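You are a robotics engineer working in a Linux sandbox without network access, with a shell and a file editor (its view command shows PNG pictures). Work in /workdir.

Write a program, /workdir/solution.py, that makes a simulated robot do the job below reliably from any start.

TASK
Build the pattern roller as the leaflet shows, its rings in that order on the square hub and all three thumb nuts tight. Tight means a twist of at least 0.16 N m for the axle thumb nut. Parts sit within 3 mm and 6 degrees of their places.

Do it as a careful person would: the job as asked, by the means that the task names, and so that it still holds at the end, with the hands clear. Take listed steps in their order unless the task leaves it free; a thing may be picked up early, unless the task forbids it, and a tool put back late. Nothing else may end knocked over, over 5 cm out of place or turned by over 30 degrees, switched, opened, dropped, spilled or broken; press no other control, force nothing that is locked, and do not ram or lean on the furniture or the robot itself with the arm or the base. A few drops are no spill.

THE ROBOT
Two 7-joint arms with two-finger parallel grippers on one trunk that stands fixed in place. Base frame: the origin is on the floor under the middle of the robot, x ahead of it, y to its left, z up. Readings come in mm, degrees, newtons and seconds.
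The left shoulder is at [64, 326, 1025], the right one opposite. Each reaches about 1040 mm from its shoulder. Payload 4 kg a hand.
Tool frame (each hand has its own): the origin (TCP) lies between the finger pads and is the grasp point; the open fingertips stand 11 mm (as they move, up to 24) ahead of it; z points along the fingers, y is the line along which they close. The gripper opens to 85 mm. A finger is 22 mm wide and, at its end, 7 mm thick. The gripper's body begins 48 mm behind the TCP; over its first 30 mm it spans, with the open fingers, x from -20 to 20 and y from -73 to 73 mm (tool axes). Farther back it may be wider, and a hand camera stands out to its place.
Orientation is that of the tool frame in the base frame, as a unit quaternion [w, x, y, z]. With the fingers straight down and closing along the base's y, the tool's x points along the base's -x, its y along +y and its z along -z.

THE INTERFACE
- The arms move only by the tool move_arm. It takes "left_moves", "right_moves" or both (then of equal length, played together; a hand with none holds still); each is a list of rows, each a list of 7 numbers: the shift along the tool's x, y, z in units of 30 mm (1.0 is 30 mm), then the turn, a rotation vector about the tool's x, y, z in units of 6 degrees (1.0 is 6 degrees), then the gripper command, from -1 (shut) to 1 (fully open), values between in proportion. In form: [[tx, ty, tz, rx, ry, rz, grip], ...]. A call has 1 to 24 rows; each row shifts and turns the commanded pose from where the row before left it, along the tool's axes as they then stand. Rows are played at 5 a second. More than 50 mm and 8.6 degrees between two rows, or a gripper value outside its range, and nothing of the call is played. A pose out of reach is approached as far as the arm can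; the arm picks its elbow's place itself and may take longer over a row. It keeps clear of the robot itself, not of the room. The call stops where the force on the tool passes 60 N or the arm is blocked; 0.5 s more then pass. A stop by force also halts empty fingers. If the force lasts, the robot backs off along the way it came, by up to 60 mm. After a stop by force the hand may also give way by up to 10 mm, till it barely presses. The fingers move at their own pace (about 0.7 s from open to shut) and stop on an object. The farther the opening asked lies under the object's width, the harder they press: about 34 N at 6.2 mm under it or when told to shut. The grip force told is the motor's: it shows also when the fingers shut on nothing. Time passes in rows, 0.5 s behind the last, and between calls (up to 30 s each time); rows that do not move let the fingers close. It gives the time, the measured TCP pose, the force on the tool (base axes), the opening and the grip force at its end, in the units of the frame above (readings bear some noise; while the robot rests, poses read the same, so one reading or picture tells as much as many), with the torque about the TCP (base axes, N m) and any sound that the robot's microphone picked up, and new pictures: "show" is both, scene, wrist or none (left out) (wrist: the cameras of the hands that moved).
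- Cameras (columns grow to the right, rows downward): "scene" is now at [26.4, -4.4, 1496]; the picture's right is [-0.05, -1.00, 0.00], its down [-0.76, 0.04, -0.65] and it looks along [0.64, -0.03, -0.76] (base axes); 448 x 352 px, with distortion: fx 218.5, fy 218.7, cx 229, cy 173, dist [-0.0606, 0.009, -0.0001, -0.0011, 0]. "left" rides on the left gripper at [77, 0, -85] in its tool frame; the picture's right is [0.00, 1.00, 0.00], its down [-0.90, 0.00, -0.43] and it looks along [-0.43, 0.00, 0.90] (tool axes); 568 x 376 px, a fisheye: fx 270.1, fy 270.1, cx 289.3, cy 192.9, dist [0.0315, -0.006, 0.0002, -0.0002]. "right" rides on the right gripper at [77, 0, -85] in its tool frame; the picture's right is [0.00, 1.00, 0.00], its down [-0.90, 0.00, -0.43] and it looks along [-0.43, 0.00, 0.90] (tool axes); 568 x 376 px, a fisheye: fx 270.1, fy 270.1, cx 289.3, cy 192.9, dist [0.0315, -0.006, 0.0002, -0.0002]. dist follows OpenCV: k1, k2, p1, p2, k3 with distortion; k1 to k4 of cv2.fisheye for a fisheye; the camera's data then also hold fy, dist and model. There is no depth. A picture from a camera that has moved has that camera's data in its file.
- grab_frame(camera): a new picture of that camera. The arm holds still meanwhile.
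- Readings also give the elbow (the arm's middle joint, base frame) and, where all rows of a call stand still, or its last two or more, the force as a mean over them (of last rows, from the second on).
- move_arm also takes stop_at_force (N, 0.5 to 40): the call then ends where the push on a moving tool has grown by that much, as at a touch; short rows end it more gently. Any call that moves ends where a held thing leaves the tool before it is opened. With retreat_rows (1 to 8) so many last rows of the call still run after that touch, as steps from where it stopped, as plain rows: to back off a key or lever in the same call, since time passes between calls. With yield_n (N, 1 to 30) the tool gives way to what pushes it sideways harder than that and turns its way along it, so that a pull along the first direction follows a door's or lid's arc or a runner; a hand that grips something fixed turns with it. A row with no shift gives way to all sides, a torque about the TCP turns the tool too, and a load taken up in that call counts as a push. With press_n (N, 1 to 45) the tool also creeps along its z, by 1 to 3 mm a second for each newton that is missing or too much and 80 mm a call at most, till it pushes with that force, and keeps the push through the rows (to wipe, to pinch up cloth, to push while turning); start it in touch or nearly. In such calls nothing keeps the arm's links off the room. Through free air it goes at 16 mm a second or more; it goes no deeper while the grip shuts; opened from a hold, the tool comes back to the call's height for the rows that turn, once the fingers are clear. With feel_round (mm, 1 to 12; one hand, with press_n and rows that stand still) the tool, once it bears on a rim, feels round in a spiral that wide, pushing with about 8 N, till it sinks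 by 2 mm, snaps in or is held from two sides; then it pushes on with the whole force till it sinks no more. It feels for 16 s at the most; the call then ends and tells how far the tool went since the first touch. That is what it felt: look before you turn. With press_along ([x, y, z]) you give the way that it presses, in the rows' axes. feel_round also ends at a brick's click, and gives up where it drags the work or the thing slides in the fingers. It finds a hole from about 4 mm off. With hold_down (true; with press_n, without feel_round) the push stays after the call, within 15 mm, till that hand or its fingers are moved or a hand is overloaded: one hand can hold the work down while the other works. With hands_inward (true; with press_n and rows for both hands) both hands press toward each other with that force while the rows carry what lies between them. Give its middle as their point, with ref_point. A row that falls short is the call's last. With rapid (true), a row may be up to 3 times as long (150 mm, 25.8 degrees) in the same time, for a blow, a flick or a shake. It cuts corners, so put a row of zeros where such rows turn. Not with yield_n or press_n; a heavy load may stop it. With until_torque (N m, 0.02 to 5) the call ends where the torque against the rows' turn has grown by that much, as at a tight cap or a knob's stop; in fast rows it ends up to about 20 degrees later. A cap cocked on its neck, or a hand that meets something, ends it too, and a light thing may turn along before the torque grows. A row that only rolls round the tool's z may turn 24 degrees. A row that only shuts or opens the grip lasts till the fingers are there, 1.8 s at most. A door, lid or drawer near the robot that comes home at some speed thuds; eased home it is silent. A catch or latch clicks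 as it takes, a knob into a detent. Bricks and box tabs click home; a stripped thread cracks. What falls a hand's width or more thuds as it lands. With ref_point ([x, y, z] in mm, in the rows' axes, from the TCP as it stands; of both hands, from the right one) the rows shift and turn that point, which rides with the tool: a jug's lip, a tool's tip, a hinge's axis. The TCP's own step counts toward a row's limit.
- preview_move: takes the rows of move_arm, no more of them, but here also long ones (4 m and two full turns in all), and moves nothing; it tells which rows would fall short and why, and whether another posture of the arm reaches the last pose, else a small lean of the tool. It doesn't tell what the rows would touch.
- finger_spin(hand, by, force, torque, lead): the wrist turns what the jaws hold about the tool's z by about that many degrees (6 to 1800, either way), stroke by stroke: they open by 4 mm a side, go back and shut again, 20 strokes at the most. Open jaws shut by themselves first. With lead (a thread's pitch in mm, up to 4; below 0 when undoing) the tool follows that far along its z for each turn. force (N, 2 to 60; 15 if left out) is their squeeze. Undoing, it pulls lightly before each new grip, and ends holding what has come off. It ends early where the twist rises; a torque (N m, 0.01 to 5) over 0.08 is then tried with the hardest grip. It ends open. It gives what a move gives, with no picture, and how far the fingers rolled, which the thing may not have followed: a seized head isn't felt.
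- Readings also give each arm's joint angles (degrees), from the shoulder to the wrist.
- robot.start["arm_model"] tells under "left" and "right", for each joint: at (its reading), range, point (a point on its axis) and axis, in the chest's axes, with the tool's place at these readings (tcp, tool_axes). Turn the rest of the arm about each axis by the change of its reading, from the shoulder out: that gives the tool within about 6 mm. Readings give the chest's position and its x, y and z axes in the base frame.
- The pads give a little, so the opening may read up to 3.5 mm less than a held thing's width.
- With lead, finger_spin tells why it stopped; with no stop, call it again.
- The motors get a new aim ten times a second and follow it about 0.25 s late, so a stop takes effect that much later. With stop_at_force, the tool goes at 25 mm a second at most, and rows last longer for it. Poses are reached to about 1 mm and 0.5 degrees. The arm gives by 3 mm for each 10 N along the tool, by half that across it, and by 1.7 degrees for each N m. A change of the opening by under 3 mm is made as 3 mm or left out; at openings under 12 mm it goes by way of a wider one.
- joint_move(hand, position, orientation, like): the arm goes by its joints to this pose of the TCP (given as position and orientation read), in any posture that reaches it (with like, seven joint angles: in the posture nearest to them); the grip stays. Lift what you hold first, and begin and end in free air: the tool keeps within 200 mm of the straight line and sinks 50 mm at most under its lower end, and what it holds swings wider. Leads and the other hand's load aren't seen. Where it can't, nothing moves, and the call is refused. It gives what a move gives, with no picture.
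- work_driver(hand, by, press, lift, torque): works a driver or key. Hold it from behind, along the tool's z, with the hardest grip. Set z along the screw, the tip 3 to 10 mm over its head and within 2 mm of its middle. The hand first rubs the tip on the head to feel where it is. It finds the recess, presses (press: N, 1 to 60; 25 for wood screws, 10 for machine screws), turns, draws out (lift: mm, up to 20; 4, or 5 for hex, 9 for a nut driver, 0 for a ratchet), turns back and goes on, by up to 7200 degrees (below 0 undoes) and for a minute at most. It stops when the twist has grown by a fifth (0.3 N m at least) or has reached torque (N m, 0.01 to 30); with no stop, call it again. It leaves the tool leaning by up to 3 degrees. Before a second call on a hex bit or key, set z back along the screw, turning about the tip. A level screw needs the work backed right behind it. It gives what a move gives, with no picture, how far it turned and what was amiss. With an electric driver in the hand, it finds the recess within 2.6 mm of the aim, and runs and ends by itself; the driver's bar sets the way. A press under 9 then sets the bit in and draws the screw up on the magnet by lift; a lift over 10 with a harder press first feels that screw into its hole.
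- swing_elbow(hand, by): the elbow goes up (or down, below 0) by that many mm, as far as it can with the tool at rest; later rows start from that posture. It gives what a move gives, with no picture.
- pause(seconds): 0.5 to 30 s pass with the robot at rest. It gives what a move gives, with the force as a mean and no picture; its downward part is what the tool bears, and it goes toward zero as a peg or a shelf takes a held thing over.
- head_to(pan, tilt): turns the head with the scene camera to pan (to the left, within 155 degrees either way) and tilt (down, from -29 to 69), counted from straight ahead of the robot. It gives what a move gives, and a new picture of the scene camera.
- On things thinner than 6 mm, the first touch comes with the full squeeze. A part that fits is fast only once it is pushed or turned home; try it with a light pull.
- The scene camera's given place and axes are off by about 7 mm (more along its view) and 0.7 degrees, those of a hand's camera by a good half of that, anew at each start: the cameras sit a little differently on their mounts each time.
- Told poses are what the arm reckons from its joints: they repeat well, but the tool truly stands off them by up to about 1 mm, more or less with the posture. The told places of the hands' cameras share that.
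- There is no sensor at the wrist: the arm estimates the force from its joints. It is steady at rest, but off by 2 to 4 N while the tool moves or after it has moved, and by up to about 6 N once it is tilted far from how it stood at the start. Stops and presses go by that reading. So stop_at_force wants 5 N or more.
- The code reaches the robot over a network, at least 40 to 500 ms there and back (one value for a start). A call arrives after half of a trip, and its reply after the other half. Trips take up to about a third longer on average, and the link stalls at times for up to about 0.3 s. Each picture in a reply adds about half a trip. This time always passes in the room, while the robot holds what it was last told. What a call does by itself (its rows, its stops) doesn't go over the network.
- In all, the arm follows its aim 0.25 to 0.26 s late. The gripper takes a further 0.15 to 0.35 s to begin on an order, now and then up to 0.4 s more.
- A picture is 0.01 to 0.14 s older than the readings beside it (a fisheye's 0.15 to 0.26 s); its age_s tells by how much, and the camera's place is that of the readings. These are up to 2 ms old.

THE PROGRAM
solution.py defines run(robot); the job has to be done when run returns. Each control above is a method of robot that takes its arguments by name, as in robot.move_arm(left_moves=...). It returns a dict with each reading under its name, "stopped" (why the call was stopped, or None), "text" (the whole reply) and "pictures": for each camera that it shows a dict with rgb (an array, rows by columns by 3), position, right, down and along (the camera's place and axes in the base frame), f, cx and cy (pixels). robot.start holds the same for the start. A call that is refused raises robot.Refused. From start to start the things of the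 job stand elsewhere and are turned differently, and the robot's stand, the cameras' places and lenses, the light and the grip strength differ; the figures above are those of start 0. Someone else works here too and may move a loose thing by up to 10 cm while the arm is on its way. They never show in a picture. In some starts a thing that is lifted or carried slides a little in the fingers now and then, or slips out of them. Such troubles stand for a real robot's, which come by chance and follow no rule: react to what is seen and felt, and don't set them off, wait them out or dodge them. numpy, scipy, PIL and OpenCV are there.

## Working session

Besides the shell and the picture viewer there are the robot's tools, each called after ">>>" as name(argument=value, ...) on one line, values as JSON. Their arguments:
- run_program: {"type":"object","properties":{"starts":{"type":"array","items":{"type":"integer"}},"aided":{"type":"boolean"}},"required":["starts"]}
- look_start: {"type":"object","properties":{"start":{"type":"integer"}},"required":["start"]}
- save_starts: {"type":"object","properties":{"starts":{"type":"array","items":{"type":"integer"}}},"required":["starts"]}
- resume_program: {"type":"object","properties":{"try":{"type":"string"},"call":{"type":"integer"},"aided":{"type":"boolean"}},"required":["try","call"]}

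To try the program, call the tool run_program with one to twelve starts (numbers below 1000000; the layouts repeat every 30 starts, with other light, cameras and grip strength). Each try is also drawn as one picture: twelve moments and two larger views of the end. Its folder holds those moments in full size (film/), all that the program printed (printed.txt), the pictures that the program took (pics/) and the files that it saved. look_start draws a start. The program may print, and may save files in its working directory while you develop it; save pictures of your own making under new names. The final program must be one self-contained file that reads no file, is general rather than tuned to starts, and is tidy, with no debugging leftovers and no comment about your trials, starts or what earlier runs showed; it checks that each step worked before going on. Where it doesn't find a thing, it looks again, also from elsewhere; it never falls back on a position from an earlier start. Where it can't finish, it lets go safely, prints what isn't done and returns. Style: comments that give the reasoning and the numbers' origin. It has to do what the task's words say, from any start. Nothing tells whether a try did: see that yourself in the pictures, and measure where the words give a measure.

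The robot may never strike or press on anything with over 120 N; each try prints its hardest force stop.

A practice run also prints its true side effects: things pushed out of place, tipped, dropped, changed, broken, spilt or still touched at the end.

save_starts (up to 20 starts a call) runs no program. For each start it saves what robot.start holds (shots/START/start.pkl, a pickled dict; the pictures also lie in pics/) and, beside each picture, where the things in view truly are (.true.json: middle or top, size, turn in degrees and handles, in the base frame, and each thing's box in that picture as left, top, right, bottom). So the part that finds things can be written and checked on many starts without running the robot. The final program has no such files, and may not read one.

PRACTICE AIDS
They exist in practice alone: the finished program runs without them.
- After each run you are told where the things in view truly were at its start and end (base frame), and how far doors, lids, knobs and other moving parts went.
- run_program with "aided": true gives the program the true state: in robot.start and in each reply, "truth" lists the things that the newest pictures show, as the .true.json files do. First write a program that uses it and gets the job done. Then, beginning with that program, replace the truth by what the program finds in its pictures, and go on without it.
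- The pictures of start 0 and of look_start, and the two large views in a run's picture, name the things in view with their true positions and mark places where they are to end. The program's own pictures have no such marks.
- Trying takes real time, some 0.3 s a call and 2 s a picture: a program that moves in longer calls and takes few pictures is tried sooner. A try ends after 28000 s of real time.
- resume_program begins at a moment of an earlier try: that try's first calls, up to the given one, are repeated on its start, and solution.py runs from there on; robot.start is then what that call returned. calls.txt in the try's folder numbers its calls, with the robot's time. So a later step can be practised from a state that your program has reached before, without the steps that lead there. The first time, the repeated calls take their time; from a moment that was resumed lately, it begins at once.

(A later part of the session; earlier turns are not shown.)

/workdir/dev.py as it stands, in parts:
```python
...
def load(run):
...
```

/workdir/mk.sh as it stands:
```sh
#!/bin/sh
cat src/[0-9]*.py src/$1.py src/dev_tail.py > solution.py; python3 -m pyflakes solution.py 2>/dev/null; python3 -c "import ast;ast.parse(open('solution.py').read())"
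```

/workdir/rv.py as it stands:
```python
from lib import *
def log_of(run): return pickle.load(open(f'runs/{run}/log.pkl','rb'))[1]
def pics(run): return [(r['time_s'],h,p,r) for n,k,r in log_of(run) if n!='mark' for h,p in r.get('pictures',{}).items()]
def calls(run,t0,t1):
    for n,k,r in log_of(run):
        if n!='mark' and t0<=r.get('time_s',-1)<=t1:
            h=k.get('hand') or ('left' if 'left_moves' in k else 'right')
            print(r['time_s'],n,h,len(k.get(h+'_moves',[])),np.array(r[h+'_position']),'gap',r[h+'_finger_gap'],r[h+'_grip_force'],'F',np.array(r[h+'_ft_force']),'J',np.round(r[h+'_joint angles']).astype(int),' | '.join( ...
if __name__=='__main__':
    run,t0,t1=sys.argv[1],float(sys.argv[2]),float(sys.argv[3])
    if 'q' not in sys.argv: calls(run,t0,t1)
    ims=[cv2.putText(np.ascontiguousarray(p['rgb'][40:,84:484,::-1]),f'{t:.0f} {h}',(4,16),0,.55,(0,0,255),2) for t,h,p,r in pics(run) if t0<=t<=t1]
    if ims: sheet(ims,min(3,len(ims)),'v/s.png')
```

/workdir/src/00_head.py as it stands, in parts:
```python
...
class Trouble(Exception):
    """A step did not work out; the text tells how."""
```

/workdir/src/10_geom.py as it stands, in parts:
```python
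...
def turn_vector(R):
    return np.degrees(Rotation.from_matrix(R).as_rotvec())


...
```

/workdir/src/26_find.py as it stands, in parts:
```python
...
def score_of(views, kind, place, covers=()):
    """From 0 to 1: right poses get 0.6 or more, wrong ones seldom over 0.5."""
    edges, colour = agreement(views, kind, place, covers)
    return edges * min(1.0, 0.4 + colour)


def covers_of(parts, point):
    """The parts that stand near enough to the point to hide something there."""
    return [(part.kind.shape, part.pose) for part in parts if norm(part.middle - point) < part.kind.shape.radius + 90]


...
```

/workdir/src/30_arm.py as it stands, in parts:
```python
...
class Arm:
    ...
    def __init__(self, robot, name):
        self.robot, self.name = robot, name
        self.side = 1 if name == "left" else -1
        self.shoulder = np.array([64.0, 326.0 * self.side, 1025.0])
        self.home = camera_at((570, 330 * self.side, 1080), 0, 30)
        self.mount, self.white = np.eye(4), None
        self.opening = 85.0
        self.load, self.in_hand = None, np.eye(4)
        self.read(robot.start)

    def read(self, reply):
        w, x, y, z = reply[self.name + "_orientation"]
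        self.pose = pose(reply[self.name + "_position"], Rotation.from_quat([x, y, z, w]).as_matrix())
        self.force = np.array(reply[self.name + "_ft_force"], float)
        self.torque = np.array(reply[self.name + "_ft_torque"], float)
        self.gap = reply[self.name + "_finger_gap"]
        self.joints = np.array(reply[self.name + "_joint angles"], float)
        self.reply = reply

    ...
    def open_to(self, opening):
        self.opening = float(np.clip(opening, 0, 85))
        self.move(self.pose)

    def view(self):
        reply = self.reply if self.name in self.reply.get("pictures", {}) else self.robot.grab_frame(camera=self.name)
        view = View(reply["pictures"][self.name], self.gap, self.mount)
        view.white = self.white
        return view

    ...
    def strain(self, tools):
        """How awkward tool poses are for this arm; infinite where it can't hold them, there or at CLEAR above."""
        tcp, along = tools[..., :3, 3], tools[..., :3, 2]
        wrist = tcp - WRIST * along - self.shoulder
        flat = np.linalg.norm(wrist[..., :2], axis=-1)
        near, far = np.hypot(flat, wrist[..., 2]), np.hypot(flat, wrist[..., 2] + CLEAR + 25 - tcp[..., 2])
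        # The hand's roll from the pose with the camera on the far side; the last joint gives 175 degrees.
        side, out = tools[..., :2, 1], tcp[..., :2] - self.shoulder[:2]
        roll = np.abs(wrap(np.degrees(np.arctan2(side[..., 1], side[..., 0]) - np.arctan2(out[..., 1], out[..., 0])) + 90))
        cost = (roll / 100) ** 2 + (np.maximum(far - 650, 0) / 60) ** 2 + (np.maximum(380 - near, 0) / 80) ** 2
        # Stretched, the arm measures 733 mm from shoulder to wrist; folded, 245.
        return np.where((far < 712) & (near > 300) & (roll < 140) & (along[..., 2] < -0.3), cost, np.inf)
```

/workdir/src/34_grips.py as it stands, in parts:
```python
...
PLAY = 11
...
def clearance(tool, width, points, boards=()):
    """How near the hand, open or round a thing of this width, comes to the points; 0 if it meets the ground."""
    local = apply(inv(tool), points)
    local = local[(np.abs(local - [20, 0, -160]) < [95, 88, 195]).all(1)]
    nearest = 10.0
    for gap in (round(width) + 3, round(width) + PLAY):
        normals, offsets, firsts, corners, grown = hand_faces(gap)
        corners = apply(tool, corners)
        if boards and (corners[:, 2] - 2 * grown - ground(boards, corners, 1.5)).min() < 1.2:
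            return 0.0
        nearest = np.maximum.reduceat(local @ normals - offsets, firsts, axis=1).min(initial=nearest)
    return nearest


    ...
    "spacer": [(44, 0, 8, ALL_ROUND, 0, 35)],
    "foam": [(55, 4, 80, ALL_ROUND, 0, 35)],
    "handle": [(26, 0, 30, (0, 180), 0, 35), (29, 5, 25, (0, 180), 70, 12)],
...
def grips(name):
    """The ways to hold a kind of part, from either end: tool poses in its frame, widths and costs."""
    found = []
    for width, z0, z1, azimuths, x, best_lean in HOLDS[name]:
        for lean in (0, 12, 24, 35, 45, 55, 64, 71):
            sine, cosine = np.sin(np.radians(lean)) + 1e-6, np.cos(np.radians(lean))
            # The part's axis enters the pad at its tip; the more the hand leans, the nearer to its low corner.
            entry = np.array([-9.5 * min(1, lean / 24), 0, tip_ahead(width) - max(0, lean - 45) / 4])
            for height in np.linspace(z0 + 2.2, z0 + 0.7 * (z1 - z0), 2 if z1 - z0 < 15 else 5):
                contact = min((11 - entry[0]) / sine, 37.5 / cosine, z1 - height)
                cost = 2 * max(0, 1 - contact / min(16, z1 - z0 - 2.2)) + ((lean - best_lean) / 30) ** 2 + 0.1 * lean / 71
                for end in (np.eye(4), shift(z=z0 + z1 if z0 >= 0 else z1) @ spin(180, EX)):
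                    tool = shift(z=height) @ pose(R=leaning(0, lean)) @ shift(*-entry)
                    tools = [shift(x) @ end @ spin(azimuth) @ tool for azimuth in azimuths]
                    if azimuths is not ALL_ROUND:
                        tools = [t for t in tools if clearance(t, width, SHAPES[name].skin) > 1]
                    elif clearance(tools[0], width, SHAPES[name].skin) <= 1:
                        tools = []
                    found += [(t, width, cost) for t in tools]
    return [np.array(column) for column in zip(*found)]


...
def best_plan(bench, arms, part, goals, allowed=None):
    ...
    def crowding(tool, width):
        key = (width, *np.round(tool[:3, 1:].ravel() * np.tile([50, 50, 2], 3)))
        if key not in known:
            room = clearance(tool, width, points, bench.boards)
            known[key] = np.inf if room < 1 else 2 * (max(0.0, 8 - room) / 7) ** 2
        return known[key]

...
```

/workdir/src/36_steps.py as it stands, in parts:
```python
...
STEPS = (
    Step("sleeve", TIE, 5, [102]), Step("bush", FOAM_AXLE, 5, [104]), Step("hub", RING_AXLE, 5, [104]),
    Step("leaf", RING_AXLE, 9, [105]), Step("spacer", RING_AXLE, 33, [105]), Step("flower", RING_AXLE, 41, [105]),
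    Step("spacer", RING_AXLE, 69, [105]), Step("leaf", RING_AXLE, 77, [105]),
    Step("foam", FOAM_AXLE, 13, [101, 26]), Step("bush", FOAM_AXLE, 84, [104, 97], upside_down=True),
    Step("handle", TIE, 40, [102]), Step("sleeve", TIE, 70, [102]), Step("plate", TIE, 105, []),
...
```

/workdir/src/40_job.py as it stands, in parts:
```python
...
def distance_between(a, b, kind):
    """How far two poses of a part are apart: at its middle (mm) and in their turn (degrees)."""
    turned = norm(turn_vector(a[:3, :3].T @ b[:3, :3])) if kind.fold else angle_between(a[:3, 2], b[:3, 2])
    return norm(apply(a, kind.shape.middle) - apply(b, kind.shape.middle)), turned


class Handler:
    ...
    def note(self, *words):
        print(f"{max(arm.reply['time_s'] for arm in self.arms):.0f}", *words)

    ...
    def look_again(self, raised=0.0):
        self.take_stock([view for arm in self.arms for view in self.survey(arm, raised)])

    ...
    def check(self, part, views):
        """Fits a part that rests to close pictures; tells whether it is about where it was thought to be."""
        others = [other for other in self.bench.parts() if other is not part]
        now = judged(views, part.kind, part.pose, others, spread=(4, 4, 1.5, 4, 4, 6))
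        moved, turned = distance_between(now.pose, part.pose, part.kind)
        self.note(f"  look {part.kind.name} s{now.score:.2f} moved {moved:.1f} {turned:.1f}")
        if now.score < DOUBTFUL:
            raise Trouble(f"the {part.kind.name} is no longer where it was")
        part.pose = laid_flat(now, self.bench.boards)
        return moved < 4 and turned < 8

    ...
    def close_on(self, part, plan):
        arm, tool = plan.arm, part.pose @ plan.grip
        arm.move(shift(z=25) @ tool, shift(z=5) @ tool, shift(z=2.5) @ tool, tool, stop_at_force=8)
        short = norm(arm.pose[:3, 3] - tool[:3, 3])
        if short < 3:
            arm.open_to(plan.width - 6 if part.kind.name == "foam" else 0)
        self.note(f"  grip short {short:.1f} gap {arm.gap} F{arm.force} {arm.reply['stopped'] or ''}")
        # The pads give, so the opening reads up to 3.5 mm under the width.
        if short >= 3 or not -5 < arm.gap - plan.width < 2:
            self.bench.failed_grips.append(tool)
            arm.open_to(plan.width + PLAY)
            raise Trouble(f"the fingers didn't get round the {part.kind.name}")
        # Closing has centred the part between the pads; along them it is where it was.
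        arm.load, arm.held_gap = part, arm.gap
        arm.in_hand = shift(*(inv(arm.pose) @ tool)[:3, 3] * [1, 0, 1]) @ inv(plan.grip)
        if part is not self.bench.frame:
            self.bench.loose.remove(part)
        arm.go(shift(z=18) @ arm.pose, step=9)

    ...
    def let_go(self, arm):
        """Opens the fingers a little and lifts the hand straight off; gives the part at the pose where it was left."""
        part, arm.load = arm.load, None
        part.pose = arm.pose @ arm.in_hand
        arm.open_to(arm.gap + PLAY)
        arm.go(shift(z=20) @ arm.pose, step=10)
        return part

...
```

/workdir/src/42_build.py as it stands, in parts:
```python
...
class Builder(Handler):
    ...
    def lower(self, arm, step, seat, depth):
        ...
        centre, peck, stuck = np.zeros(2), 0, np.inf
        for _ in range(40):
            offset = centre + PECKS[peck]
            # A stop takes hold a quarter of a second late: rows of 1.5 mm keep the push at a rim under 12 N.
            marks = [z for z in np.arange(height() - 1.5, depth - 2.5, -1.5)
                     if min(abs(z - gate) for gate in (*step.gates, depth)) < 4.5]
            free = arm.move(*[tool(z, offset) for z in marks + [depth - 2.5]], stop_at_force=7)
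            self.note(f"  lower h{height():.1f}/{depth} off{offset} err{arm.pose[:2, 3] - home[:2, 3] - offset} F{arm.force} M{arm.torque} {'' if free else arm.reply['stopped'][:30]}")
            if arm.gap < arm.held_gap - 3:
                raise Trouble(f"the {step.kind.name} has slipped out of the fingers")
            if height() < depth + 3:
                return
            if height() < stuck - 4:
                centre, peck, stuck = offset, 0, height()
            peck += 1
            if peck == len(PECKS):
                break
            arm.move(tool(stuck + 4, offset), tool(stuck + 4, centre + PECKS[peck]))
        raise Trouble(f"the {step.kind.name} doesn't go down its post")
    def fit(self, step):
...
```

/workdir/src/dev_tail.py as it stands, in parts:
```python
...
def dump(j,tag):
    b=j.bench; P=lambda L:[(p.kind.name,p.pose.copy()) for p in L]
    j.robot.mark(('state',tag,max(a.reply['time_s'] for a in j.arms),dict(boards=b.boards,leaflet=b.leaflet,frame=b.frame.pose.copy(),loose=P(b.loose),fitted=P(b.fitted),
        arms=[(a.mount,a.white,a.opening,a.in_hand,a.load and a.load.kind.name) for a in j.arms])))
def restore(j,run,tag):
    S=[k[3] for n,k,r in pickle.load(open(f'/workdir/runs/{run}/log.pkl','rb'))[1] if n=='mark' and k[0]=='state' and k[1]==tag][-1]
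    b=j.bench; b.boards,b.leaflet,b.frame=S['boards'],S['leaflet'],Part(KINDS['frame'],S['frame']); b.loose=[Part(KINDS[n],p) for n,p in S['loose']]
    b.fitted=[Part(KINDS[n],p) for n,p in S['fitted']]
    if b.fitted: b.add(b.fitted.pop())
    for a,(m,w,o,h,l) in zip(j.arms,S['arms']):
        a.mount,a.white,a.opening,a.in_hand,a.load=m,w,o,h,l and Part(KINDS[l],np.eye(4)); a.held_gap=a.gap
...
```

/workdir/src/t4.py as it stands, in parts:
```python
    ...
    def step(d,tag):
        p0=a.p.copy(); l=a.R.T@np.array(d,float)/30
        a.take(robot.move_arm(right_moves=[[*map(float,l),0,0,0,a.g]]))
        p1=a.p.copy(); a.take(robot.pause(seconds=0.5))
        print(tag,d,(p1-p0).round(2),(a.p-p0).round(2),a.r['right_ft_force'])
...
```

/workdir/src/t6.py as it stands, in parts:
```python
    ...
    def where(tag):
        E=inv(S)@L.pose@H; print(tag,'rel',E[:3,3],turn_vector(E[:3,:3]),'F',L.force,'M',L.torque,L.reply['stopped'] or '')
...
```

```bash
cd /workdir; grep -v "look\|grip" runs/014_start1/notes.txt | cut -c1-110; echo; cat runs/014_start5/notes.txt | cut -c1-130; echo; tail -22 runs/014_start8/notes.txt | cut -c1-130
```

```text
58 stock 0.74 foa77 lea91 lea89 flo90 sle72 sle70 pla76 han73 nut76 nut76 nut68 spa89 spa88 bus78 bus69 hub89
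58  plan frame left cost 2.0 at [701.  52. 803.] tilt 0 pick az7/l24 put az-45/l24
112   hand s0.88 [ 0.1  0.3 -1. ] [-0.   0.2 -0.3]
114   down [ 0.5  0.2 -0.2] F[-1.1 -0.5 -4.1] 
117 STEP 0 sleeve on the tie post at 5 mm
117  plan sleeve right cost 0.2 at [815. -86. 757.] tilt 1 pick az12/l36 put az45/l35
137   hand s0.95 [ 0.3  0.4 -0.4] [0.  0.1 0. ]
137   frame s0.79 [-1.6 -0.7 -0.5] 44.4
147   lower h4.7/5 off[0. 0.] err[ 0.2 -0.9] F[-2.1 -1.4  2.7] M[ 0.  -0.2  0.1] 
152   frame s0.89 [-0.  -0.3 -0.9] 44.7
152   confirm 0.86 0.94 [ 0.2 -0.3 -0.1] 0.0
152 STEP 1 bush on the foam axle at 5 mm
152  plan bush right cost 0.8 at [530. 347. 756.] tilt 35 pick az59/l57 put az105/l35
170   hand s0.73 [-0.9  0.1  0.2] [-0.  -0.6 -0. ]
170   frame s0.77 [ 0.6 -0.1  0.4] 45.1
179   lower h7.6/5 off[0. 0.] err[-0.  -0.6] F[-1.6  1.6  2.1] M[-0.3 -0.4 -0.3] stopped in row 19 (right hand
184   frame s0.81 [-1.3 -0.1 -0.8] 44.2
184   confirm 0.56 0.65 [0.3 0.1 2. ] 0.0
184 STEP 2 hub on the ring axle at 5 mm
184  plan hub left cost 0.2 at [801. 354. 798.] tilt 0 pick az-12/l35 put az-46/l35
212   hand s0.87 [ 0.5  0.2 -1. ] [-0.2  0.3  0. ]
212   frame s0.74 [ 1.5 -0.2 -0. ] 44.3
222   lower h6.0/5 off[0. 0.] err[-0.4 -0. ] F[-1.8  0.5  7.5] M[0.5 0.2 0.1] 
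227   frame s0.85 [-0.6  0.2  1.1] 44.6
227   confirm 0.93 0.95 [-0.2  0.2  0.7] -0.1
227 STEP 3 leaf on the ring axle at 9 mm
227  plan leaf left cost 0.5 at [676. 446. 760.] tilt 0 pick az-2/l45 put az-45/l45
245   hand s0.66 [-1.2 -0.2 -0.9] [ 0.   0.3 -0.1]
245   frame s0.74 [ 0.4 -0.2  0.2] 45.0
255   lower h8.7/9 off[0. 0.] err[-0.2  0.4] F[-0.9 -2.5  1.8] M[0.4 0.  0.2] stopped in row 20 (left hand):
259   frame s0.84 [0.1 0.2 0.3] 45.0
259   confirm 0.78 0.79 [-0.2 -0.  -0.4] 0.1
259 STEP 4 spacer on the ring axle at 33 mm
259  plan spacer left cost 1.1 at [681. 322. 752.] tilt 1 pick az9/l34 put az-45/l35
276   hand s0.80 [-0.2  0.  -0.6] [-0.  -1.1 -0.4]
276   frame s0.74 [-0.2  0.2  0.4] 44.9
284   lower h32.1/33 off[0. 0.] err[-0.3 -0.3] F[-2.2  0.1  4.9] M[0.2 0.1 0.1] 
289   frame s0.81 [-0.1 -0.4 -0.4] 45.0
289   confirm 0.82 0.88 [-0.3 -0.1 -0. ] 0.0
289 STEP 5 flower on the ring axle at 41 mm
289  plan flower left cost 0.0 at [807. 268. 762.] tilt 0 pick az-5/l35 put az-30/l35
306   hand s0.61 [ 0.  -0.2 -4.6] [0.  1.7 2.4]
306   frame s0.70 [ 0.4  0.5 -0.3] 44.5
314   lower h40.7/41 off[0. 0.] err[0.4 0.2] F[ 0.7 -0.3  3.7] M[0.1 0.4 0.1] stopped in row 18 (left hand):
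320   frame s0.78 [-0.5  0.8  0.6] 44.2
320   confirm 0.81 0.83 [ 0.  -0.   0.4] -0.0
320 STEP 6 spacer on the ring axle at 69 mm
320  plan spacer left cost 1.7 at [678. 241. 752.] tilt 1 pick az-11/l23 put az-16/l24
337   hand s0.74 [ 0.1  0.4 -0.9] [0.  1.1 0.7]
337   frame s0.71 [ 0.5 -0.3 -0.5] 44.4
344   lower h69.3/69 off[0. 0.] err[-0.4 -0.4] F[-1.7 -0.2  4.8] M[-0.   0.1  0.2] 
349   frame s0.79 [-0.2  0.1  0.2] 44.2
349   confirm 0.95 0.99 [ 0.2 -0.1 -1.2] -0.0
349 STEP 7 leaf on the ring axle at 77 mm
349  plan leaf left cost 0.1 at [584. 449. 760.] tilt 0 pick az27/l35 put az-16/l35
366   hand s0.70 [-0.7  0.5 -1.9] [-0.  -1.3 -1.3]
366   frame s0.72 [ 0.1  0.1 -0.1] 44.4
372   lower h100.6/77 off[0. 0.] err[-0.1 -0.5] F[-0.8  0.4  0.7] M[-0.   0.1 -0. ] stopped in row 13 (left ha
375   lower h99.8/77 off[0.9 0. ] err[-0.3 -0.1] F[-0.8 -2.  -0.7] M[0.2 0.  0.2] stopped in row 4 (left hand)
379   lower h75.6/77 off[0.5 0.8] err[-0.1 -0.5] F[ 0.1 -0.6  1.8] M[0.1 0.1 0.1] 
383   frame s0.79 [-0.4 -0.   0.2] 44.0
383   confirm 0.86 0.87 [ 0.1  0.1 -0.1] 0.3
383 STEP 8 foam on the foam axle at 13 mm
383  plan foam left cost 0.9 at [776. 443. 789.] tilt 1 pick az13/l13 put az-31/l12
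396 TROUBLE the fingers didn't get round the foam
438 stock 0.68 foa71 sle70 pla76 han73 nut77 nut75 bus73 nut68
438  plan foam left cost 1.0 at [776. 442. 789.] tilt 1 pick az-16/l25 put az-30/l24
454 TROUBLE the fingers didn't get round the foam
511 stock 0.68 foa71 sle76 pla76 nut70 nut74 bus72 han64 nut66

54 stock 0.72 foa72 lea91 lea78 flo90 sle76 sle73 pla81 han70 nut79 nut78 nut73 spa92 spa74 bus63 bus59
54  plan frame left cost 4.1 at [ 706. -111.  803.] tilt 0 pick az-80/l45 put az45/l45
88   look frame s0.83 moved 3.4 0.1
90   look frame s0.83 moved 0.6 0.0
94   grip short 0.4 gap 12.0 F[-0.5 -0.3 -0.5] 
101   hand s0.87 [-1.1  0.3 -1. ] [-0.3  0.2  0.1]
104   down [-0.8 -0.4 -0.7] F[ 2.1  1.7 -5.7] 
106  plan frame right cost 1.3 at [ 589. -101.  803.] tilt 0 pick az45/l24 put az135/l24
114   look frame s0.85 moved 2.9 0.2
116   look frame s0.85 moved 0.8 0.1
119   grip short 0.6 gap 12.0 F[-2.9  0.   2.5] 
125   hand s0.85 [ 0.3 -0.1  0.4] [-0.5  0.3  0.1]
128   down [0.1 0.5 0.4] F[-0.4 -0.6 -0.7] 
130 STEP 0 sleeve on the tie post at 5 mm
130  plan sleeve left cost 0.2 at [ 510. -375.  756.] tilt 1 pick az-62/l45 put az-30/l45
148 TROUBLE the left arm fell short
187 stock 0.79 foa75 lea91 lea76 flo85 sle76 sle74 pla78 han68 nut77 nut80 nut75 spa89 spa83 bus68 bus62 hub76
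187  plan sleeve left cost 0.2 at [ 510. -375.  757.] tilt 1 pick az-63/l44 put az-30/l45
216 TROUBLE the left arm was stopped: stopped in row 21 (left hand): the arm was blocked (hand on the other arm); the commanded po
273 stock 0.77 foa74 lea90 lea77 flo88 sle73 sle73 pla75 han70 nut74 nut79 nut73 spa89 spa73 hub78 bus68 bus65

247 STEP 3 leaf on the ring axle at 9 mm
247  plan leaf left cost 0.4 at [677. 354. 760.] tilt 0 pick az32/l45 put az-44/l45
255   look leaf s0.89 moved 0.5 1.4
257   look leaf s0.91 moved 0.3 0.9
262   grip short 0.5 gap 54.9 F[0.  0.5 0.4] 
268   hand s0.71 [-1.3  0.5 -1.1] [-0.   0.9  0.3]
268   frame s0.72 [-1.7  0.5  0.3] 46.8
278   lower h9.4/9 off[0. 0.] err[ 1. -0.] F[-1.6  1.5  4.1] M[-0.1 -0.1  0.1] 
283   frame s0.81 [0.  0.6 0.8] 46.4
283   confirm 0.82 0.84 [0.1 0.2 0.3] -0.1
283 STEP 4 spacer on the ring axle at 33 mm
283  plan spacer left cost 1.7 at [662. 180. 751.] tilt 2 pick az1/l33 put az-44/l35
288   look spacer s0.93 moved 0.7 3.5
290   look spacer s0.90 moved 0.8 1.2
295   grip short 0.9 gap 0.0 F[ 1.2  0.2 -1.9] 
297 TROUBLE the fingers didn't get round the spacer
348 stock 0.65 lea71 flo77 sle77 pla76 nut74 nut75 spa69 spa70 foa68 han65 nut66 bus63
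348  plan spacer left cost 2.2 at [663. 179. 749.] tilt 1 pick az-31/l36 put az-74/l35
366   look spacer s0.90 moved 2.1 1.9
369   look spacer s0.42 moved 0.3 2.3
369 TROUBLE the spacer is no longer where it was
420 stock 0.63 lea72 flo73 sle79 pla82 nut77 nut74 spa70 foa67 han62 nut66 spa69 bus63
```

```bash
cd /workdir && python3 rv.py 014_start1 392 397 q; python3 - <<'E'
from rv import *
calls('014_start1',390,397); calls('014_start8',287,298); calls('014_start8',365,370)
for run in ('014_start8','014_start1','014_start5'):
    S=[k for n,k,r in log_of(run) if n=='mark'][0][3]
    for a in S['arms']: print(a[0][:3,3],turn_vector(a[0][:3,:3]))
X=pickle.load(open('runs/010_start8/cal.pkl','rb'))[0]; print(X)
E
rm -f v/s.png;  python3 rv.py 014_start8 287 291 q; cp v/s.png v/a.png;  python3 rv.py 014_start8 365 370 q; python3 -c "
import cv2,numpy as np; cv2.imwrite('v/s.png',np.hstack([cv2.imread('v/a.png'),cv2.imread('v/s.png')])[60:,:])"
```

```text
391.3 move_arm left 6 [777.  443.4 860.2] gap 65.1 0.0 F [ 0.8 -0.5  0.7] J [-9 58 -1 47  2 62 -5] 
393.7 move_arm left 4 [774.7 442.8 826.8] gap 65.1 0.1 F [-0.3 -0.2  0.9] J [-10  60  -2  50   2  58  -4] 
395.0 move_arm left 1 [775.1 442.7 827.8] gap 49.5 1.5 F [-0.5  0.1  2. ] J [-10  60  -2  50   2  58  -4] 
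396.4 move_arm left 1 [775.2 442.7 826.8] gap 66.3 0.2 F [-0.5 -1.   1. ] J [-10  60  -2  49   2  59  -4] 
287.7 move_arm left 10 [613.4 179.1 908.3] gap 55.5 0.0 F [ 0.   0.8 -1.9] J [  63   41   64  110  113  -28 -142] 
290.3 move_arm left 8 [656.1 179.7 812.4] gap 55.5 0.1 F [ 1.6  0.6 -1.4] J [  49   50   47  108   78  -21 -108] 
292.9 move_arm left 4 [656.2 178.5 776.6] gap 55.5 0.1 F [ 1.6  2.  -1.3] J [  49   56   47  108   67  -24 -100] 
294.9 move_arm left 1 [656.  178.5 777. ] gap 0.0 33.7 F [ 1.2  0.2 -1.9] J [  49   56   47  108   67  -24 -100] 
296.7 move_arm left 1 [656.1 178.3 777.3] gap 55.5 0.4 F [ 1.1  0.  -1.9] J [  49   56   47  108   68  -24 -101] 
366.4 move_arm left 8 [619.4 205.3 908. ] gap 55.2 0.0 F [ 0.1  3.4 -0.2] J [ 19  29  21 111 105 -26 -88] 
369.1 move_arm left 8 [656.4 181.9 809.4] gap 55.2 0.0 F [ 0.8  1.6 -0.9] J [ 14  43  11 106  85 -21 -67] 
[-0.91 -0.88 -4.24] [-0.1   0.25 -0.28]
[5.02 0.86 4.07] [ 0.14 -0.41 -0.44]
[ 0.57 -2.06 -1.39] [ 0.1  -0.08 -0.14]
[ 1.86 -0.68  2.54] [0.13 0.24 0.03]
[-3.71  2.57 -8.58] [-0.38  0.58 -0.03]
[4.46 2.98 2.58] [ 0.12 -0.02  0.21]
{'left': array([-0.73, -0.38, -3.69, -0.12,  0.22, -0.36]), 'right': array([ 5.34,  0.03,  4.39,  0.11, -0.45, -0.38])}
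```

View /workdir/v/s.png

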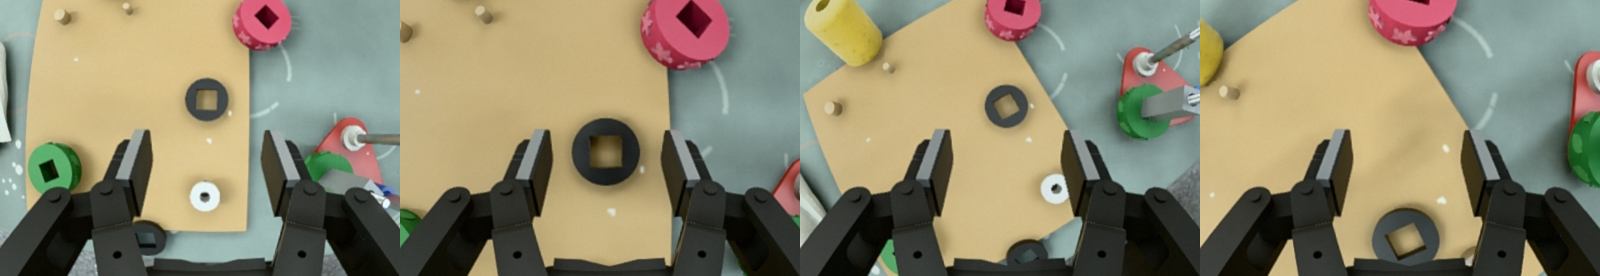

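```bash
cd /workdir && python3 - <<'E'
s=open('src/34_grips.py').read()
s=s.replace("np.linspace(z0 + 2.2, z0 + 0.7 * (z1 - z0), 2 if z1 - z0 < 15 else 5)","np.linspace(z0 + 2, z0 + 0.55 * (z1 - z0), 1 if z1 - z0 < 15 else 4)").replace("z1 - z0 - 2.2","z1 - z0 - 2").replace(".min() < 1.2",".min() < 0.8")
s=s.replace("np.inf if room < 1 else","np.inf if room < 0.8 else").replace('"foam": [(55, 4, 80,','"foam": [(55, 36, 80,').replace("SHAPES[name].skin) > 1]","SHAPES[name].skin) > 0.8]").replace("SHAPES[name].skin) <= 1:","SHAPES[name].skin) <= 0.8:")
open('src/34_grips.py','w').write(s)
s=open('src/30_arm.py').read()
s=s.replace('''        # Stretched, the arm measures 733 mm from shoulder to wrist; folded, 245.
        return np.where((far < 712) & (near > 300) & (roll < 140) & (along[..., 2] < -0.3), cost, np.inf)''','''        # The other arm waits 330 mm out on its side. Stretched, an arm measures 733 mm to the wrist; folded, 245.
        across = -self.side * tcp[..., 1]
        possible = (far < 712) & (near > 300) & (roll < 140) & (along[..., 2] < -0.3) & (across < 170)
        return np.where(possible, cost + (np.maximum(across - 60, 0) / 80) ** 2, np.inf)''')
s=s.replace('''        self.gap = reply[self.name + "_finger_gap"]
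''','''        self.gap, self.squeeze = reply[self.name + "_finger_gap"], reply[self.name + "_grip_force"]
''')
s=s.replace('''    def view(self):''','''    def check_load(self):
        """Fingers that lose a hard part close further; those that lose the foam stay, but stop pressing."""
        if self.gap < self.held_gap - 3 or self.squeeze < 1:
            raise Trouble(f"the {self.load.kind.name} has slipped out of the fingers")

    def view(self):''').replace("self.load, self.in_hand = None, np.eye(4)","self.load, self.in_hand, self.held_gap = None, np.eye(4), 0.0")
open('src/30_arm.py','w').write(s)
s=open('src/40_job.py').read()
s=s.replace('''        if short < 3:
            arm.open_to(plan.width - 6 if part.kind.name == "foam" else 0)
''','''        # Foam gives about 4 mm a newton: it is squeezed by 15 mm, and springs back.
        soft = part.kind.name == "foam"
        if short < 3:
            arm.open_to(plan.width - 15 if soft else 0)
''').replace("if short >= 3 or not -5 < arm.gap - plan.width < 2:","if short >= 3 or not (arm.squeeze > 1.5 if soft else -5 < arm.gap - plan.width < 2):").replace("gap {arm.gap} F","gap {arm.gap} {arm.squeeze}N F")
s=s.replace('''        if arm.gap < arm.held_gap - 3:
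            raise Trouble(f"the {kind.name} has slipped out of the fingers")
''','''        arm.check_load()
''')
s=s.replace('''        moved, turned = distance_between(now.pose, part.pose, part.kind)
''','''        now.score = min(now.score, score_of(views[-1:], part.kind, now.pose, covers_of(others, now.middle)))
        moved, turned = distance_between(now.pose, part.pose, part.kind)
''')
open('src/40_job.py','w').write(s)
s=open('src/42_build.py').read()
s=s.replace('''            if arm.gap < arm.held_gap - 3:
                raise Trouble(f"the {step.kind.name} has slipped out of the fingers")
''','''            arm.check_load()
''')
open('src/42_build.py','w').write(s)
E
cat > res.py <<'E'
# python3 res.py RUN TAG LAST -> writes src/tr.py to go on from that step, prints the call number
import sys,pickle
run,tag,last=sys.argv[1],eval(sys.argv[2]),int(sys.argv[3])
t=[k[2] for n,k,r in pickle.load(open(f'runs/{run}/log.pkl','rb'))[1] if n=='mark' and k[0]=='state' and k[1]==tag][-1]
print('call',[l.split()[0] for l in open(f'runs/{run}/calls.txt') if l.split()[0].isdigit() and abs(float(l.split()[1])-t)<.06][0],t)
open('src/tr.py','w').write(f'''TAIL={sys.argv[4] if len(sys.argv)>4 else 40}
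def main(robot):
    j=Builder(robot); restore(j,{run!r},{tag!r})
    for k,st in list(enumerate(STEPS))[{tag}:{last}]:
        dump(j,k); j.note('STEP',k,st); j.fit(st)
    dump(j,{last})
''')
E
python3 res.py 014_start1 8 13 60; ./mk.sh tr; grep -n "383" runs/014_start1/calls.txt
```

```text
call 151 383.0
151:151 383.0 s move_arm
```

>>> resume_program(try="014_start1", call=151)

```text
start 1: the program ran to its end; ended at 406 s after 8 calls; force stops 0; side effects: pr foam is still touched; picture: runs/015_start1/film.png
truly, at the start (base frame, mm): pattern roller frame middle [700.0, 52.0, 803.0], turned 7.0 degrees; square hub middle [800.0, 354.0, 798.0], turned -13.0 degrees; leaf ring middle [583.0, 450.0, 760.0], turned -92.0 degrees; ring spacer middle [681.0, 322.0, 752.0], turned 99.0 degrees; flower ring middle [806.0, 268.0, 762.0], turned 160.0 degrees; ring spacer middle [677.0, 241.0, 752.0], turned 139.0 degrees; leaf ring middle [675.0, 446.0, 760.0], turned -92.0 degrees; flanged bush middle [530.0, 347.0, 756.0], turned 24.0 degrees; foam feed sleeve middle [775.0, 443.0, 790.0], turned -92.0 degrees; flanged bush middle [579.0, 277.0, 760.0], turned -92.0 degrees; tie sleeve middle [541.0, -257.0, 765.0], turned 130.0 degrees; tie sleeve middle [816.0, -85.0, 757.0], turned -68.0 degrees; roller handle middle [763.0, -310.0, 763.0], turned -47.0 degrees; top plate middle [734.0, -155.0, 759.0], turned -90.0 degrees; axle thumb nut middle [639.0, -338.0, 755.0], turned 110.0 degrees; axle thumb nut middle [620.0, -264.0, 755.0], turned 90.0 degrees
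truly, at the end (base frame, mm): pattern roller frame middle [564.0, 11.0, 803.0], turned -46.0 degrees; square hub middle [568.0, 54.0, 795.0], turned -45.0 degrees; leaf ring middle [568.0, 55.0, 829.0], turned -135.0 degrees; ring spacer middle [568.0, 54.0, 777.0], turned 45.0 degrees; flower ring middle [568.0, 54.0, 795.0], turned 135.0 degrees; ring spacer middle [568.0, 54.0, 813.0], turned 135.0 degrees; leaf ring middle [567.0, 55.0, 761.0], turned -135.0 degrees; flanged bush middle [608.0, 13.0, 755.0], turned 61.0 degrees; foam feed sleeve middle [610.0, 11.0, 920.0], turned -136.0 degrees; flanged bush middle [580.0, 277.0, 760.0], turned -92.0 degrees; tie sleeve middle [541.0, -257.0, 765.0], turned 130.0 degrees; tie sleeve middle [541.0, -12.0, 762.0], turned -35.0 degrees; roller handle middle [763.0, -310.0, 763.0], turned -47.0 degrees; top plate middle [734.0, -155.0, 759.0], turned -90.0 degrees; axle thumb nut middle [639.0, -338.0, 755.0], turned 110.0 degrees; axle thumb nut middle [620.0, -264.0, 755.0], turned 90.0 degrees
383 STEP 8 foam on the foam axle at 13 mm
383  plan foam left cost 0.6 at [776. 443. 789.] tilt 1 pick az13/l25 put az-31/l24
390   look foam s0.80 moved 0.7 0.7
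392   look foam s0.73 moved 1.7 0.1
397   grip short 0.4 gap 44.1 16.6N F[-2.  -1.9  2.6] 
Traceback (most recent call last):
  File "solution.py", line 1605, in run
    try: main(robot)
         ~~~~^^^^^^^
  File "solution.py", line 1572, in main
    dump(j,k); j.note('STEP',k,st); j.fit(st)
                                    ~~~~~^^^^
  File "solution.py", line 1564, in fit
    self.sight(arm, step, seat)
    ~~~~~~~~~~^^^^^^^^^^^^^^^^^
  File "solution.py", line 1509, in sight
    self.measure_in_hand(arm, view)
    ~~~~~~~~~~~~~~~~~~~~^^^^^^^^^^^
  File "solution.py", line 1401, in measure_in_hand
    arm.check_load()
    ~~~~~~~~~~~~~~^^
  File "solution.py", line 975, in check_load
    raise Trouble(f"the {self.load.kind.name} has slipped out of the fingers")
<run_path>.Trouble: the foam has slipped out of the fingers
```

```bash
cd /workdir && python3 rv.py 015_start1 396 407; python3 - <<'E'
s=open('src/40_job.py').read()
s=s.replace("arm.load, arm.held_gap = part, arm.gap","arm.load, arm.held_gap = part, arm.opening if soft else arm.gap").replace("plan.width - 15 if soft","plan.width - 11 if soft").replace("# Foam gives about 4 mm a newton: it is squeezed by 15 mm, and springs back.","# The foam is soft: it is squeezed by 11 mm, with some 10 N, and springs back.")
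s=s.replace("arm.open_to(arm.gap + PLAY)","arm.open_to((55 if part.kind.name == \"foam\" else arm.gap) + PLAY)")
open('src/40_job.py','w').write(s)
E
./mk.sh tr; wc -l src/[0-9]*
```

```text
397.1 move_arm left 1 [776.1 443.4 832.4] gap 44.1 16.6 F [-2.  -1.9  2.6] J [-12  53  -7  70  14  34 -15] 
398.9 move_arm left 2 [776.5 443.1 849.2] gap 40.5 3.6 F [0.8 0.8 2.8] J [-12  51  -8  69  13  36 -14] 
405.6 move_arm left 24 [610.6  10.3 963.1] gap 40.5 3.2 F [-0.3  0.1 -0.8] J [ 17  35 -21  82  18  43 -12] 
    9 src/00_head.py
  214 src/10_geom.py
   75 src/15_parts.py
   33 src/17_hand.py
  189 src/20_cam.py
  112 src/22_calib.py
   48 src/24_boards.py
  202 src/26_find.py
  165 src/30_arm.py
   63 src/32_bench.py
  109 src/34_grips.py
   37 src/36_steps.py
  209 src/40_job.py
  102 src/42_build.py
 1567 total
```

>>> resume_program(try="014_start1", call=151)

```text
start 1: the program ran to its end; ended at 497 s after 54 calls; force stops 0; side effects: none; picture: runs/016_start1/film.png
truly, at the start (base frame, mm): pattern roller frame middle [700.0, 52.0, 803.0], turned 7.0 degrees; square hub middle [800.0, 354.0, 798.0], turned -13.0 degrees; leaf ring middle [583.0, 450.0, 760.0], turned -92.0 degrees; ring spacer middle [681.0, 322.0, 752.0], turned 99.0 degrees; flower ring middle [806.0, 268.0, 762.0], turned 160.0 degrees; ring spacer middle [677.0, 241.0, 752.0], turned 139.0 degrees; leaf ring middle [675.0, 446.0, 760.0], turned -92.0 degrees; flanged bush middle [530.0, 347.0, 756.0], turned 24.0 degrees; foam feed sleeve middle [775.0, 443.0, 790.0], turned -92.0 degrees; flanged bush middle [579.0, 277.0, 760.0], turned -92.0 degrees; tie sleeve middle [541.0, -257.0, 765.0], turned 130.0 degrees; tie sleeve middle [816.0, -85.0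, 757.0], turned -68.0 degrees; roller handle middle [763.0, -310.0, 763.0], turned -47.0 degrees; top plate middle [734.0, -155.0, 759.0], turned -90.0 degrees; axle thumb nut middle [639.0, -338.0, 755.0], turned 110.0 degrees; axle thumb nut middle [620.0, -264.0, 755.0], turned 90.0 degrees
truly, at the end (base frame, mm): pattern roller frame middle [564.0, 11.0, 803.0], turned -46.0 degrees; square hub middle [568.0, 55.0, 795.0], turned -45.0 degrees; leaf ring middle [568.0, 55.0, 829.0], turned -136.0 degrees; ring spacer middle [568.0, 54.0, 777.0], turned 45.0 degrees; flower ring middle [568.0, 55.0, 795.0], turned 135.0 degrees; ring spacer middle [568.0, 55.0, 813.0], turned 135.0 degrees; leaf ring middle [568.0, 55.0, 761.0], turned -135.0 degrees; foam feed sleeve middle [608.0, 13.0, 795.0], turned -138.0 degrees; flanged bush middle [608.0, 13.0, 834.0], turned -155.0 degrees; tie sleeve middle [614.0, -206.0, 765.0], turned 140.0 degrees; tie sleeve middle [541.0, -12.0, 762.0], turned -35.0 degrees; roller handle middle [503.0, -48.0, 794.0], turned -46.0 degrees; top plate middle [734.0, -155.0, 759.0], turned -90.0 degrees; axle thumb nut middle [639.0, -338.0, 755.0], turned 110.0 degrees; axle thumb nut middle [620.0, -264.0, 755.0], turned 90.0 degrees; axle thumb nut middle [514.0, -100.0, 751.0], turned 13.0 degrees
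ff[-0.9  0. ] err[ 0.5 -0.5] F[-0.6 -0.2  1.6] M[ 0.  -0.1  0. ] stopped in row 8 (left hand): 
427   lower h15.3/13 off[0. 0.] err[ 0.6 -0.2] F[-1.8 -1.7  2.2] M[ 0.3 -0.   0.1] stopped in row 6 (left hand): 
432   frame s0.77 [-0.8  0.2 -0.8] 44.1
432   confirm 0.87 0.90 [-0.2  0.1 -0.3] 0.0
432 STEP 9 bush on the foam axle at 84 mm
432  plan bush left cost 2.3 at [579. 277. 760.] tilt 178 pick az15/l26 put az-46/l24
436   look bush s0.86 moved 1.5 0.1
439   look bush s0.85 moved 1.2 2.5
443   grip short 0.8 gap 26.4 43.9N F[ 0.6 -1.2 -0.2] 
448   hand s0.80 [0.5 0.3 0.6] [-0.1 -1.  -0. ]
448   frame s0.84 [-0.   0.1  0.2] 44.3
455   lower h85.6/84 off[0. 0.] err[ 0.9 -0.8] F[ 0.3 -0.5  2.1] M[ 0.1 -0.   0.1] stopped in row 22 (left hand):
459   frame s0.77 [ 0.3 -0.3 -0.3] 44.4
459   confirm 0.76 0.92 [ 0.1 -0.1  2.5] 0.0
459 STEP 10 handle on the tie post at 40 mm
459  plan handle right cost 0.2 at [ 762. -311.  763.] tilt 0 pick az43/l35 put az44/l35
465   look handle s0.74 moved 1.4 5.4
468   look handle s0.65 moved 0.8 3.2
472   grip short 0.2 gap 26.1 43.7N F[-1.2  1.5  4.2] 
478   hand s0.61 [ 0.2  0.3 -0.9] [ 0.  -2.  -0.1]
478   frame s0.77 [-1.5 -0.2 -0.3] 43.7
487   lower h41.9/40 off[0. 0.] err[0.2 0.2] F[-1.4  1.2  3.1] M[-0.3  0.1 -0.1] stopped in row 19 (right hand)
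491   frame s0.72 [ 0.7 -0.3  0.4] 44.0
491   confirm 0.61 0.64 [-0.7 -0.   0.8] 0.4
491 STEP 11 sleeve on the tie post at 70 mm
491  plan sleeve right cost 0.3 at [ 542. -258.  766.] tilt 4 pick az44/l26 put az44/l24
495   look sleeve s0.95 moved 1.3 1.0
497   look sleeve s0.02 moved 1.6 0.4
 recent call last):
  File "solution.py", line 1605, in run
    try: main(robot)
         ~~~~^^^^^^^
  File "solution.py", line 1572, in main
    dump(j,k); j.note('STEP',k,st); j.fit(st)
                                    ~~~~~^^^^
  File "solution.py", line 1561, in fit
    plan = self.fetch(parts, [(bench.frame.pose @ seat, 0.0) for seat in step.seats()],
                      (lambda tools: np.abs(tools[:, 2, 2]) > 0.999) if step.kind.name == "nut" else None)
  File "solution.py", line 1465, in fetch
    return self.take(part, goals, allowed)
           ~~~~~~~~~^^^^^^^^^^^^^^^^^^^^^^
  File "solution.py", line 1372, in take
    if self.check(part, views + [arm.view()]):
       ~~~~~~~~~~^^^^^^^^^^^^^^^^^^^^^^^^^^^^
  File "solution.py", line 1348, in check
    raise Trouble(f"the {part.kind.name} is no longer where it was")
<run_path>.Trouble: the sleeve is no longer where it was
```

```bash
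cd /workdir && head -24 runs/016_start1/notes.txt | cut -c1-120; python3 - <<'E'
s=open('res.py').read()
s=s.replace("j.note('STEP',k,st); j.fit(st)","""j.note('STEP',k,st)
        try: j.fit(st)
        except Trouble as t:
            j.note('TROUBLE',t)
            if any(a.load for a in j.arms): return
            j.look_again(); j.fit(st)""")
open('res.py','w').write(s)
E
python3 res.py 016_start1 11 13 24; ./mk.sh tr
```

```text
383 STEP 8 foam on the foam axle at 13 mm
383  plan foam left cost 0.6 at [776. 443. 789.] tilt 1 pick az13/l25 put az-31/l24
389   look foam s0.83 moved 0.6 0.7
391   look foam s0.75 moved 2.0 0.3
395   grip short 0.5 gap 44.7 2.2N F[-1.5 -1.6  3.4] 
402   hand s0.43 [-0.5  0.6 -2.9] [ 0.1 -0.1  0.1]
402   frame s0.98 [ 0.6 -0.2 -0. ] 44.0
412   lower h20.9/13 off[0. 0.] err[ 0.9 -0.5] F[ 0.4 -1.4  1.1] M[0.2 0.2 0.1] stopped in row 22 (left hand):
415   lower h21.2/13 off[0.9 0. ] err[ 1.1 -0.1] F[ 1.3 -1.   1.2] M[0.1 0.2 0.1] stopped in row 5 (left hand): 
418   lower h20.2/13 off[0.5 0.8] err[1.2 0.2] F[-0.2 -1.7  0. ] M[ 0.1 -0.   0.2] stopped in row 5 (left hand): 
421   lower h19.1/13 off[-0.4  0.8] err[0.3 0.4] F[ 0.4 -1.8  2.9] M[0.3 0.2 0.1] stopped in row 5 (left hand): 
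424   lower h16.5/13 off[-0.9  0. ] err[ 0.5 -0.5] F[-0.6 -0.2  1.6] M[ 0.  -0.1  0. ] stopped in row 8 (left hand): 
427   lower h15.3/13 off[0. 0.] err[ 0.6 -0.2] F[-1.8 -1.7  2.2] M[ 0.3 -0.   0.1] stopped in row 6 (left hand): 
432   frame s0.77 [-0.8  0.2 -0.8] 44.1
432   confirm 0.87 0.90 [-0.2  0.1 -0.3] 0.0
432 STEP 9 bush on the foam axle at 84 mm
432  plan bush left cost 2.3 at [579. 277. 760.] tilt 178 pick az15/l26 put az-46/l24
436   look bush s0.86 moved 1.5 0.1
439   look bush s0.85 moved 1.2 2.5
443   grip short 0.8 gap 26.4 43.9N F[ 0.6 -1.2 -0.2] 
448   hand s0.80 [0.5 0.3 0.6] [-0.1 -1.  -0. ]
448   frame s0.84 [-0.   0.1  0.2] 44.3
455   lower h85.6/84 off[0. 0.] err[ 0.9 -0.8] F[ 0.3 -0.5  2.1] M[ 0.1 -0.   0.1] stopped in row 22 (left hand):
459   frame s0.77 [ 0.3 -0.3 -0.3] 44.4
call 202 490.8
```

>>> resume_program(try="016_start1", call=202)

```text
start 1: the program ran to its end; ended at 588 s after 45 calls; force stops 0; side effects: pr plate on the floor; picture: runs/017_start1/film.png
truly, at the start (base frame, mm): pattern roller frame middle [700.0, 52.0, 803.0], turned 7.0 degrees; square hub middle [800.0, 354.0, 798.0], turned -13.0 degrees; leaf ring middle [583.0, 450.0, 760.0], turned -92.0 degrees; ring spacer middle [681.0, 322.0, 752.0], turned 99.0 degrees; flower ring middle [806.0, 268.0, 762.0], turned 160.0 degrees; ring spacer middle [677.0, 241.0, 752.0], turned 139.0 degrees; leaf ring middle [675.0, 446.0, 760.0], turned -92.0 degrees; flanged bush middle [530.0, 347.0, 756.0], turned 24.0 degrees; foam feed sleeve middle [775.0, 443.0, 790.0], turned -92.0 degrees; flanged bush middle [579.0, 277.0, 760.0], turned -92.0 degrees; tie sleeve middle [541.0, -257.0, 765.0], turned 130.0 degrees; tie sleeve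 middle [816.0, -85.0, 757.0], turned -68.0 degrees; roller handle middle [763.0, -310.0, 763.0], turned -47.0 degrees; top plate middle [734.0, -155.0, 759.0], turned -90.0 degrees; axle thumb nut middle [639.0, -338.0, 755.0], turned 110.0 degrees; axle thumb nut middle [620.0, -264.0, 755.0], turned 90.0 degrees
truly, at the end (base frame, mm): pattern roller frame middle [563.0, 10.0, 803.0], turned -46.0 degrees; square hub middle [567.0, 54.0, 795.0], turned -46.0 degrees; leaf ring middle [567.0, 54.0, 829.0], turned -136.0 degrees; flower ring middle [567.0, 54.0, 795.0], turned 134.0 degrees; leaf ring middle [567.0, 54.0, 761.0], turned -136.0 degrees; foam feed sleeve middle [606.0, 12.0, 795.0], turned -138.0 degrees; flanged bush middle [606.0, 11.0, 834.0], turned -155.0 degrees; tie sleeve middle [539.0, -13.0, 828.0], turned 154.0 degrees; tie sleeve middle [540.0, -13.0, 762.0], turned -36.0 degrees; roller handle middle [501.0, -48.0, 794.0], turned -46.0 degrees; top plate middle [493.0, -124.0, 758.0], turned -46.0 degrees; axle thumb nut middle [639.0, -338.0, 755.0], turned 110.0 degrees; axle thumb nut middle [620.0, -264.0, 755.0], turned 90.0 degrees; axle thumb nut middle [513.0, -100.0, 751.0], turned 21.0 degrees; parts board middle [677.0, 358.0, 752.0], turned -92.0 degrees; parts board middle [662.0, -215.0, 750.0], turned -90.0 degrees
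491 STEP 11 sleeve on the tie post at 70 mm
491  plan sleeve right cost 0.3 at [ 542. -258.  766.] tilt 4 pick az44/l26 put az44/l24
494   look sleeve s0.94 moved 1.4 0.9
497   look sleeve s0.01 moved 2.1 0.9
497 TROUBLE the sleeve is no longer where it was
540 stock 0.64 pla75 nut73 nut71 sle73 nut62
540  plan sleeve right cost 0.1 at [ 615. -207.  765.] tilt 1 pick az20/l36 put az44/l35
548   look sleeve s0.93 moved 1.4 4.7
550   look sleeve s0.87 moved 0.4 1.1
554   grip short 0.8 gap 24.3 43.5N F[0.  0.8 1.3] 
560   hand s0.90 [-0.2  0.2  1.6] [ 0.  -0.4  0. ]
560   frame s0.72 [-1.6  0.  -0.6] 43.7
567   lower h71.0/70 off[0. 0.] err[0.1 0.1] F[ 1.3 -0.5  5.7] M[0.1 0.2 0.1] 
572   frame s0.70 [-1.3 -0.2 -0.5] 43.5
572   confirm 0.44 0.78 [-0.1 -0.3 -3.5] 0.0
572 STEP 12 plate on the tie post at 105 mm
572  plan plate right cost 0.8 at [ 733. -156.  759.] tilt 0 pick az-0/l12 put az43/l12
577   look plate s0.92 moved 0.2 1.2
579   look plate s0.77 moved 0.5 0.8
583   grip short 1.1 gap 27.9 43.8N F[-1.8  0.8  1.2] 
587 TROUBLE the right arm was stopped: stopped in row 11 (right hand): the held thing left the tool; the commanded pose is now the measured one
```

```bash
cd /workdir && rm -f v/s.png; python3 rv.py 017_start1 570 590; python3 - <<'E'
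from rv import *
n,k,r=[e for e in log_of('017_start1') if e[0]=='move_arm'][-1]
print(np.array(k['right_moves'])*[30,30,30,6,6,6,1])
E
```

```text
570.0 move_arm right 2 [535.2 -16.3 870.5] gap 35.1 0.0 F [-1.4  0.4  0.8] J [ 27  32  -3 115  80  -7 -67] 
572.5 move_arm right 5 [488.2 -60.9 908. ] gap 35.1 0.1 F [-1.2  2.3  1. ] J [ 30  21   5 124  92 -12 -78] 
576.9 move_arm right 11 [ 688.3 -155.4  908.2] gap 39.3 0.1 F [-0.4  0.5  1.5] J [  43   55   60   67  132  -70 -168] 
579.4 move_arm right 8 [ 733.4 -155.7  814.5] gap 39.3 0.1 F [-1.8  2.9  1.3] J [  38   65   56   61  126  -65 -169] 
581.8 move_arm right 4 [ 732.9 -156.7  780.7] gap 39.3 0.1 F [-2.   1.2  0.8] J [  37   67   54   62  126  -61 -168] 
583.1 move_arm right 1 [ 732.9 -156.8  780.8] gap 27.9 43.8 F [-1.8  0.8  1.2] J [  37   67   54   62  126  -61 -168] 
584.3 move_arm right 2 [ 732.7 -156.3  799. ] gap 27.9 43.9 F [ 0.9  1.9 -0.6] J [  37   66   55   62  127  -62 -168] 
587.3 move_arm right 15 [586.4 -15.1 903. ] gap 0.0 32.0 F [ 0.2 -0.1 -2. ] J [  57   47   52   79  136  -62 -143] stopped in row 11 (right hand): the held thing left the tool; the commanded pose is now the measured one
[[  0.     0.     0.     0.     0.     0.    -1.  ]
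 [-16.76 -16.54  -3.53   0.91   0.    -4.29  -1.  ]
 [-15.22 -17.8   -4.48   0.91   0.    -4.29  -1.  ]
 [-14.09 -18.96  -2.99   0.91   0.    -4.29  -1.  ]
 [ -9.34 -20.01 -18.24   0.91   0.    -4.29  -1.  ]
 [  1.41 -10.48 -34.02   0.45   0.    -2.14  -1.  ]
 [  1.81 -10.69 -33.94   0.45   0.    -2.14  -1.  ]
 [ -5.05 -21.75 -23.05   0.91   0.    -4.29  -1.  ]
 [ -7.86 -22.42  -1.66   0.91   0.    -4.29  -1.  ]
 [ -6.16 -22.96  -1.3    0.91   0.    -4.29  -1.  ]
 [ -4.42 -23.38  -0.93   0.91   0.    -4.29  -1.  ]
 [ -2.66 -23.66  -0.56   0.91   0.    -4.29  -1.  ]
 [ -0.31   0.     1.47  -0.     0.     0.    -1.  ]
 [  0.     0.     0.     0.    -0.    -0.    -1.  ]
 [  0.     0.     0.     0.    -0.    -0.    -1.  ]]
```

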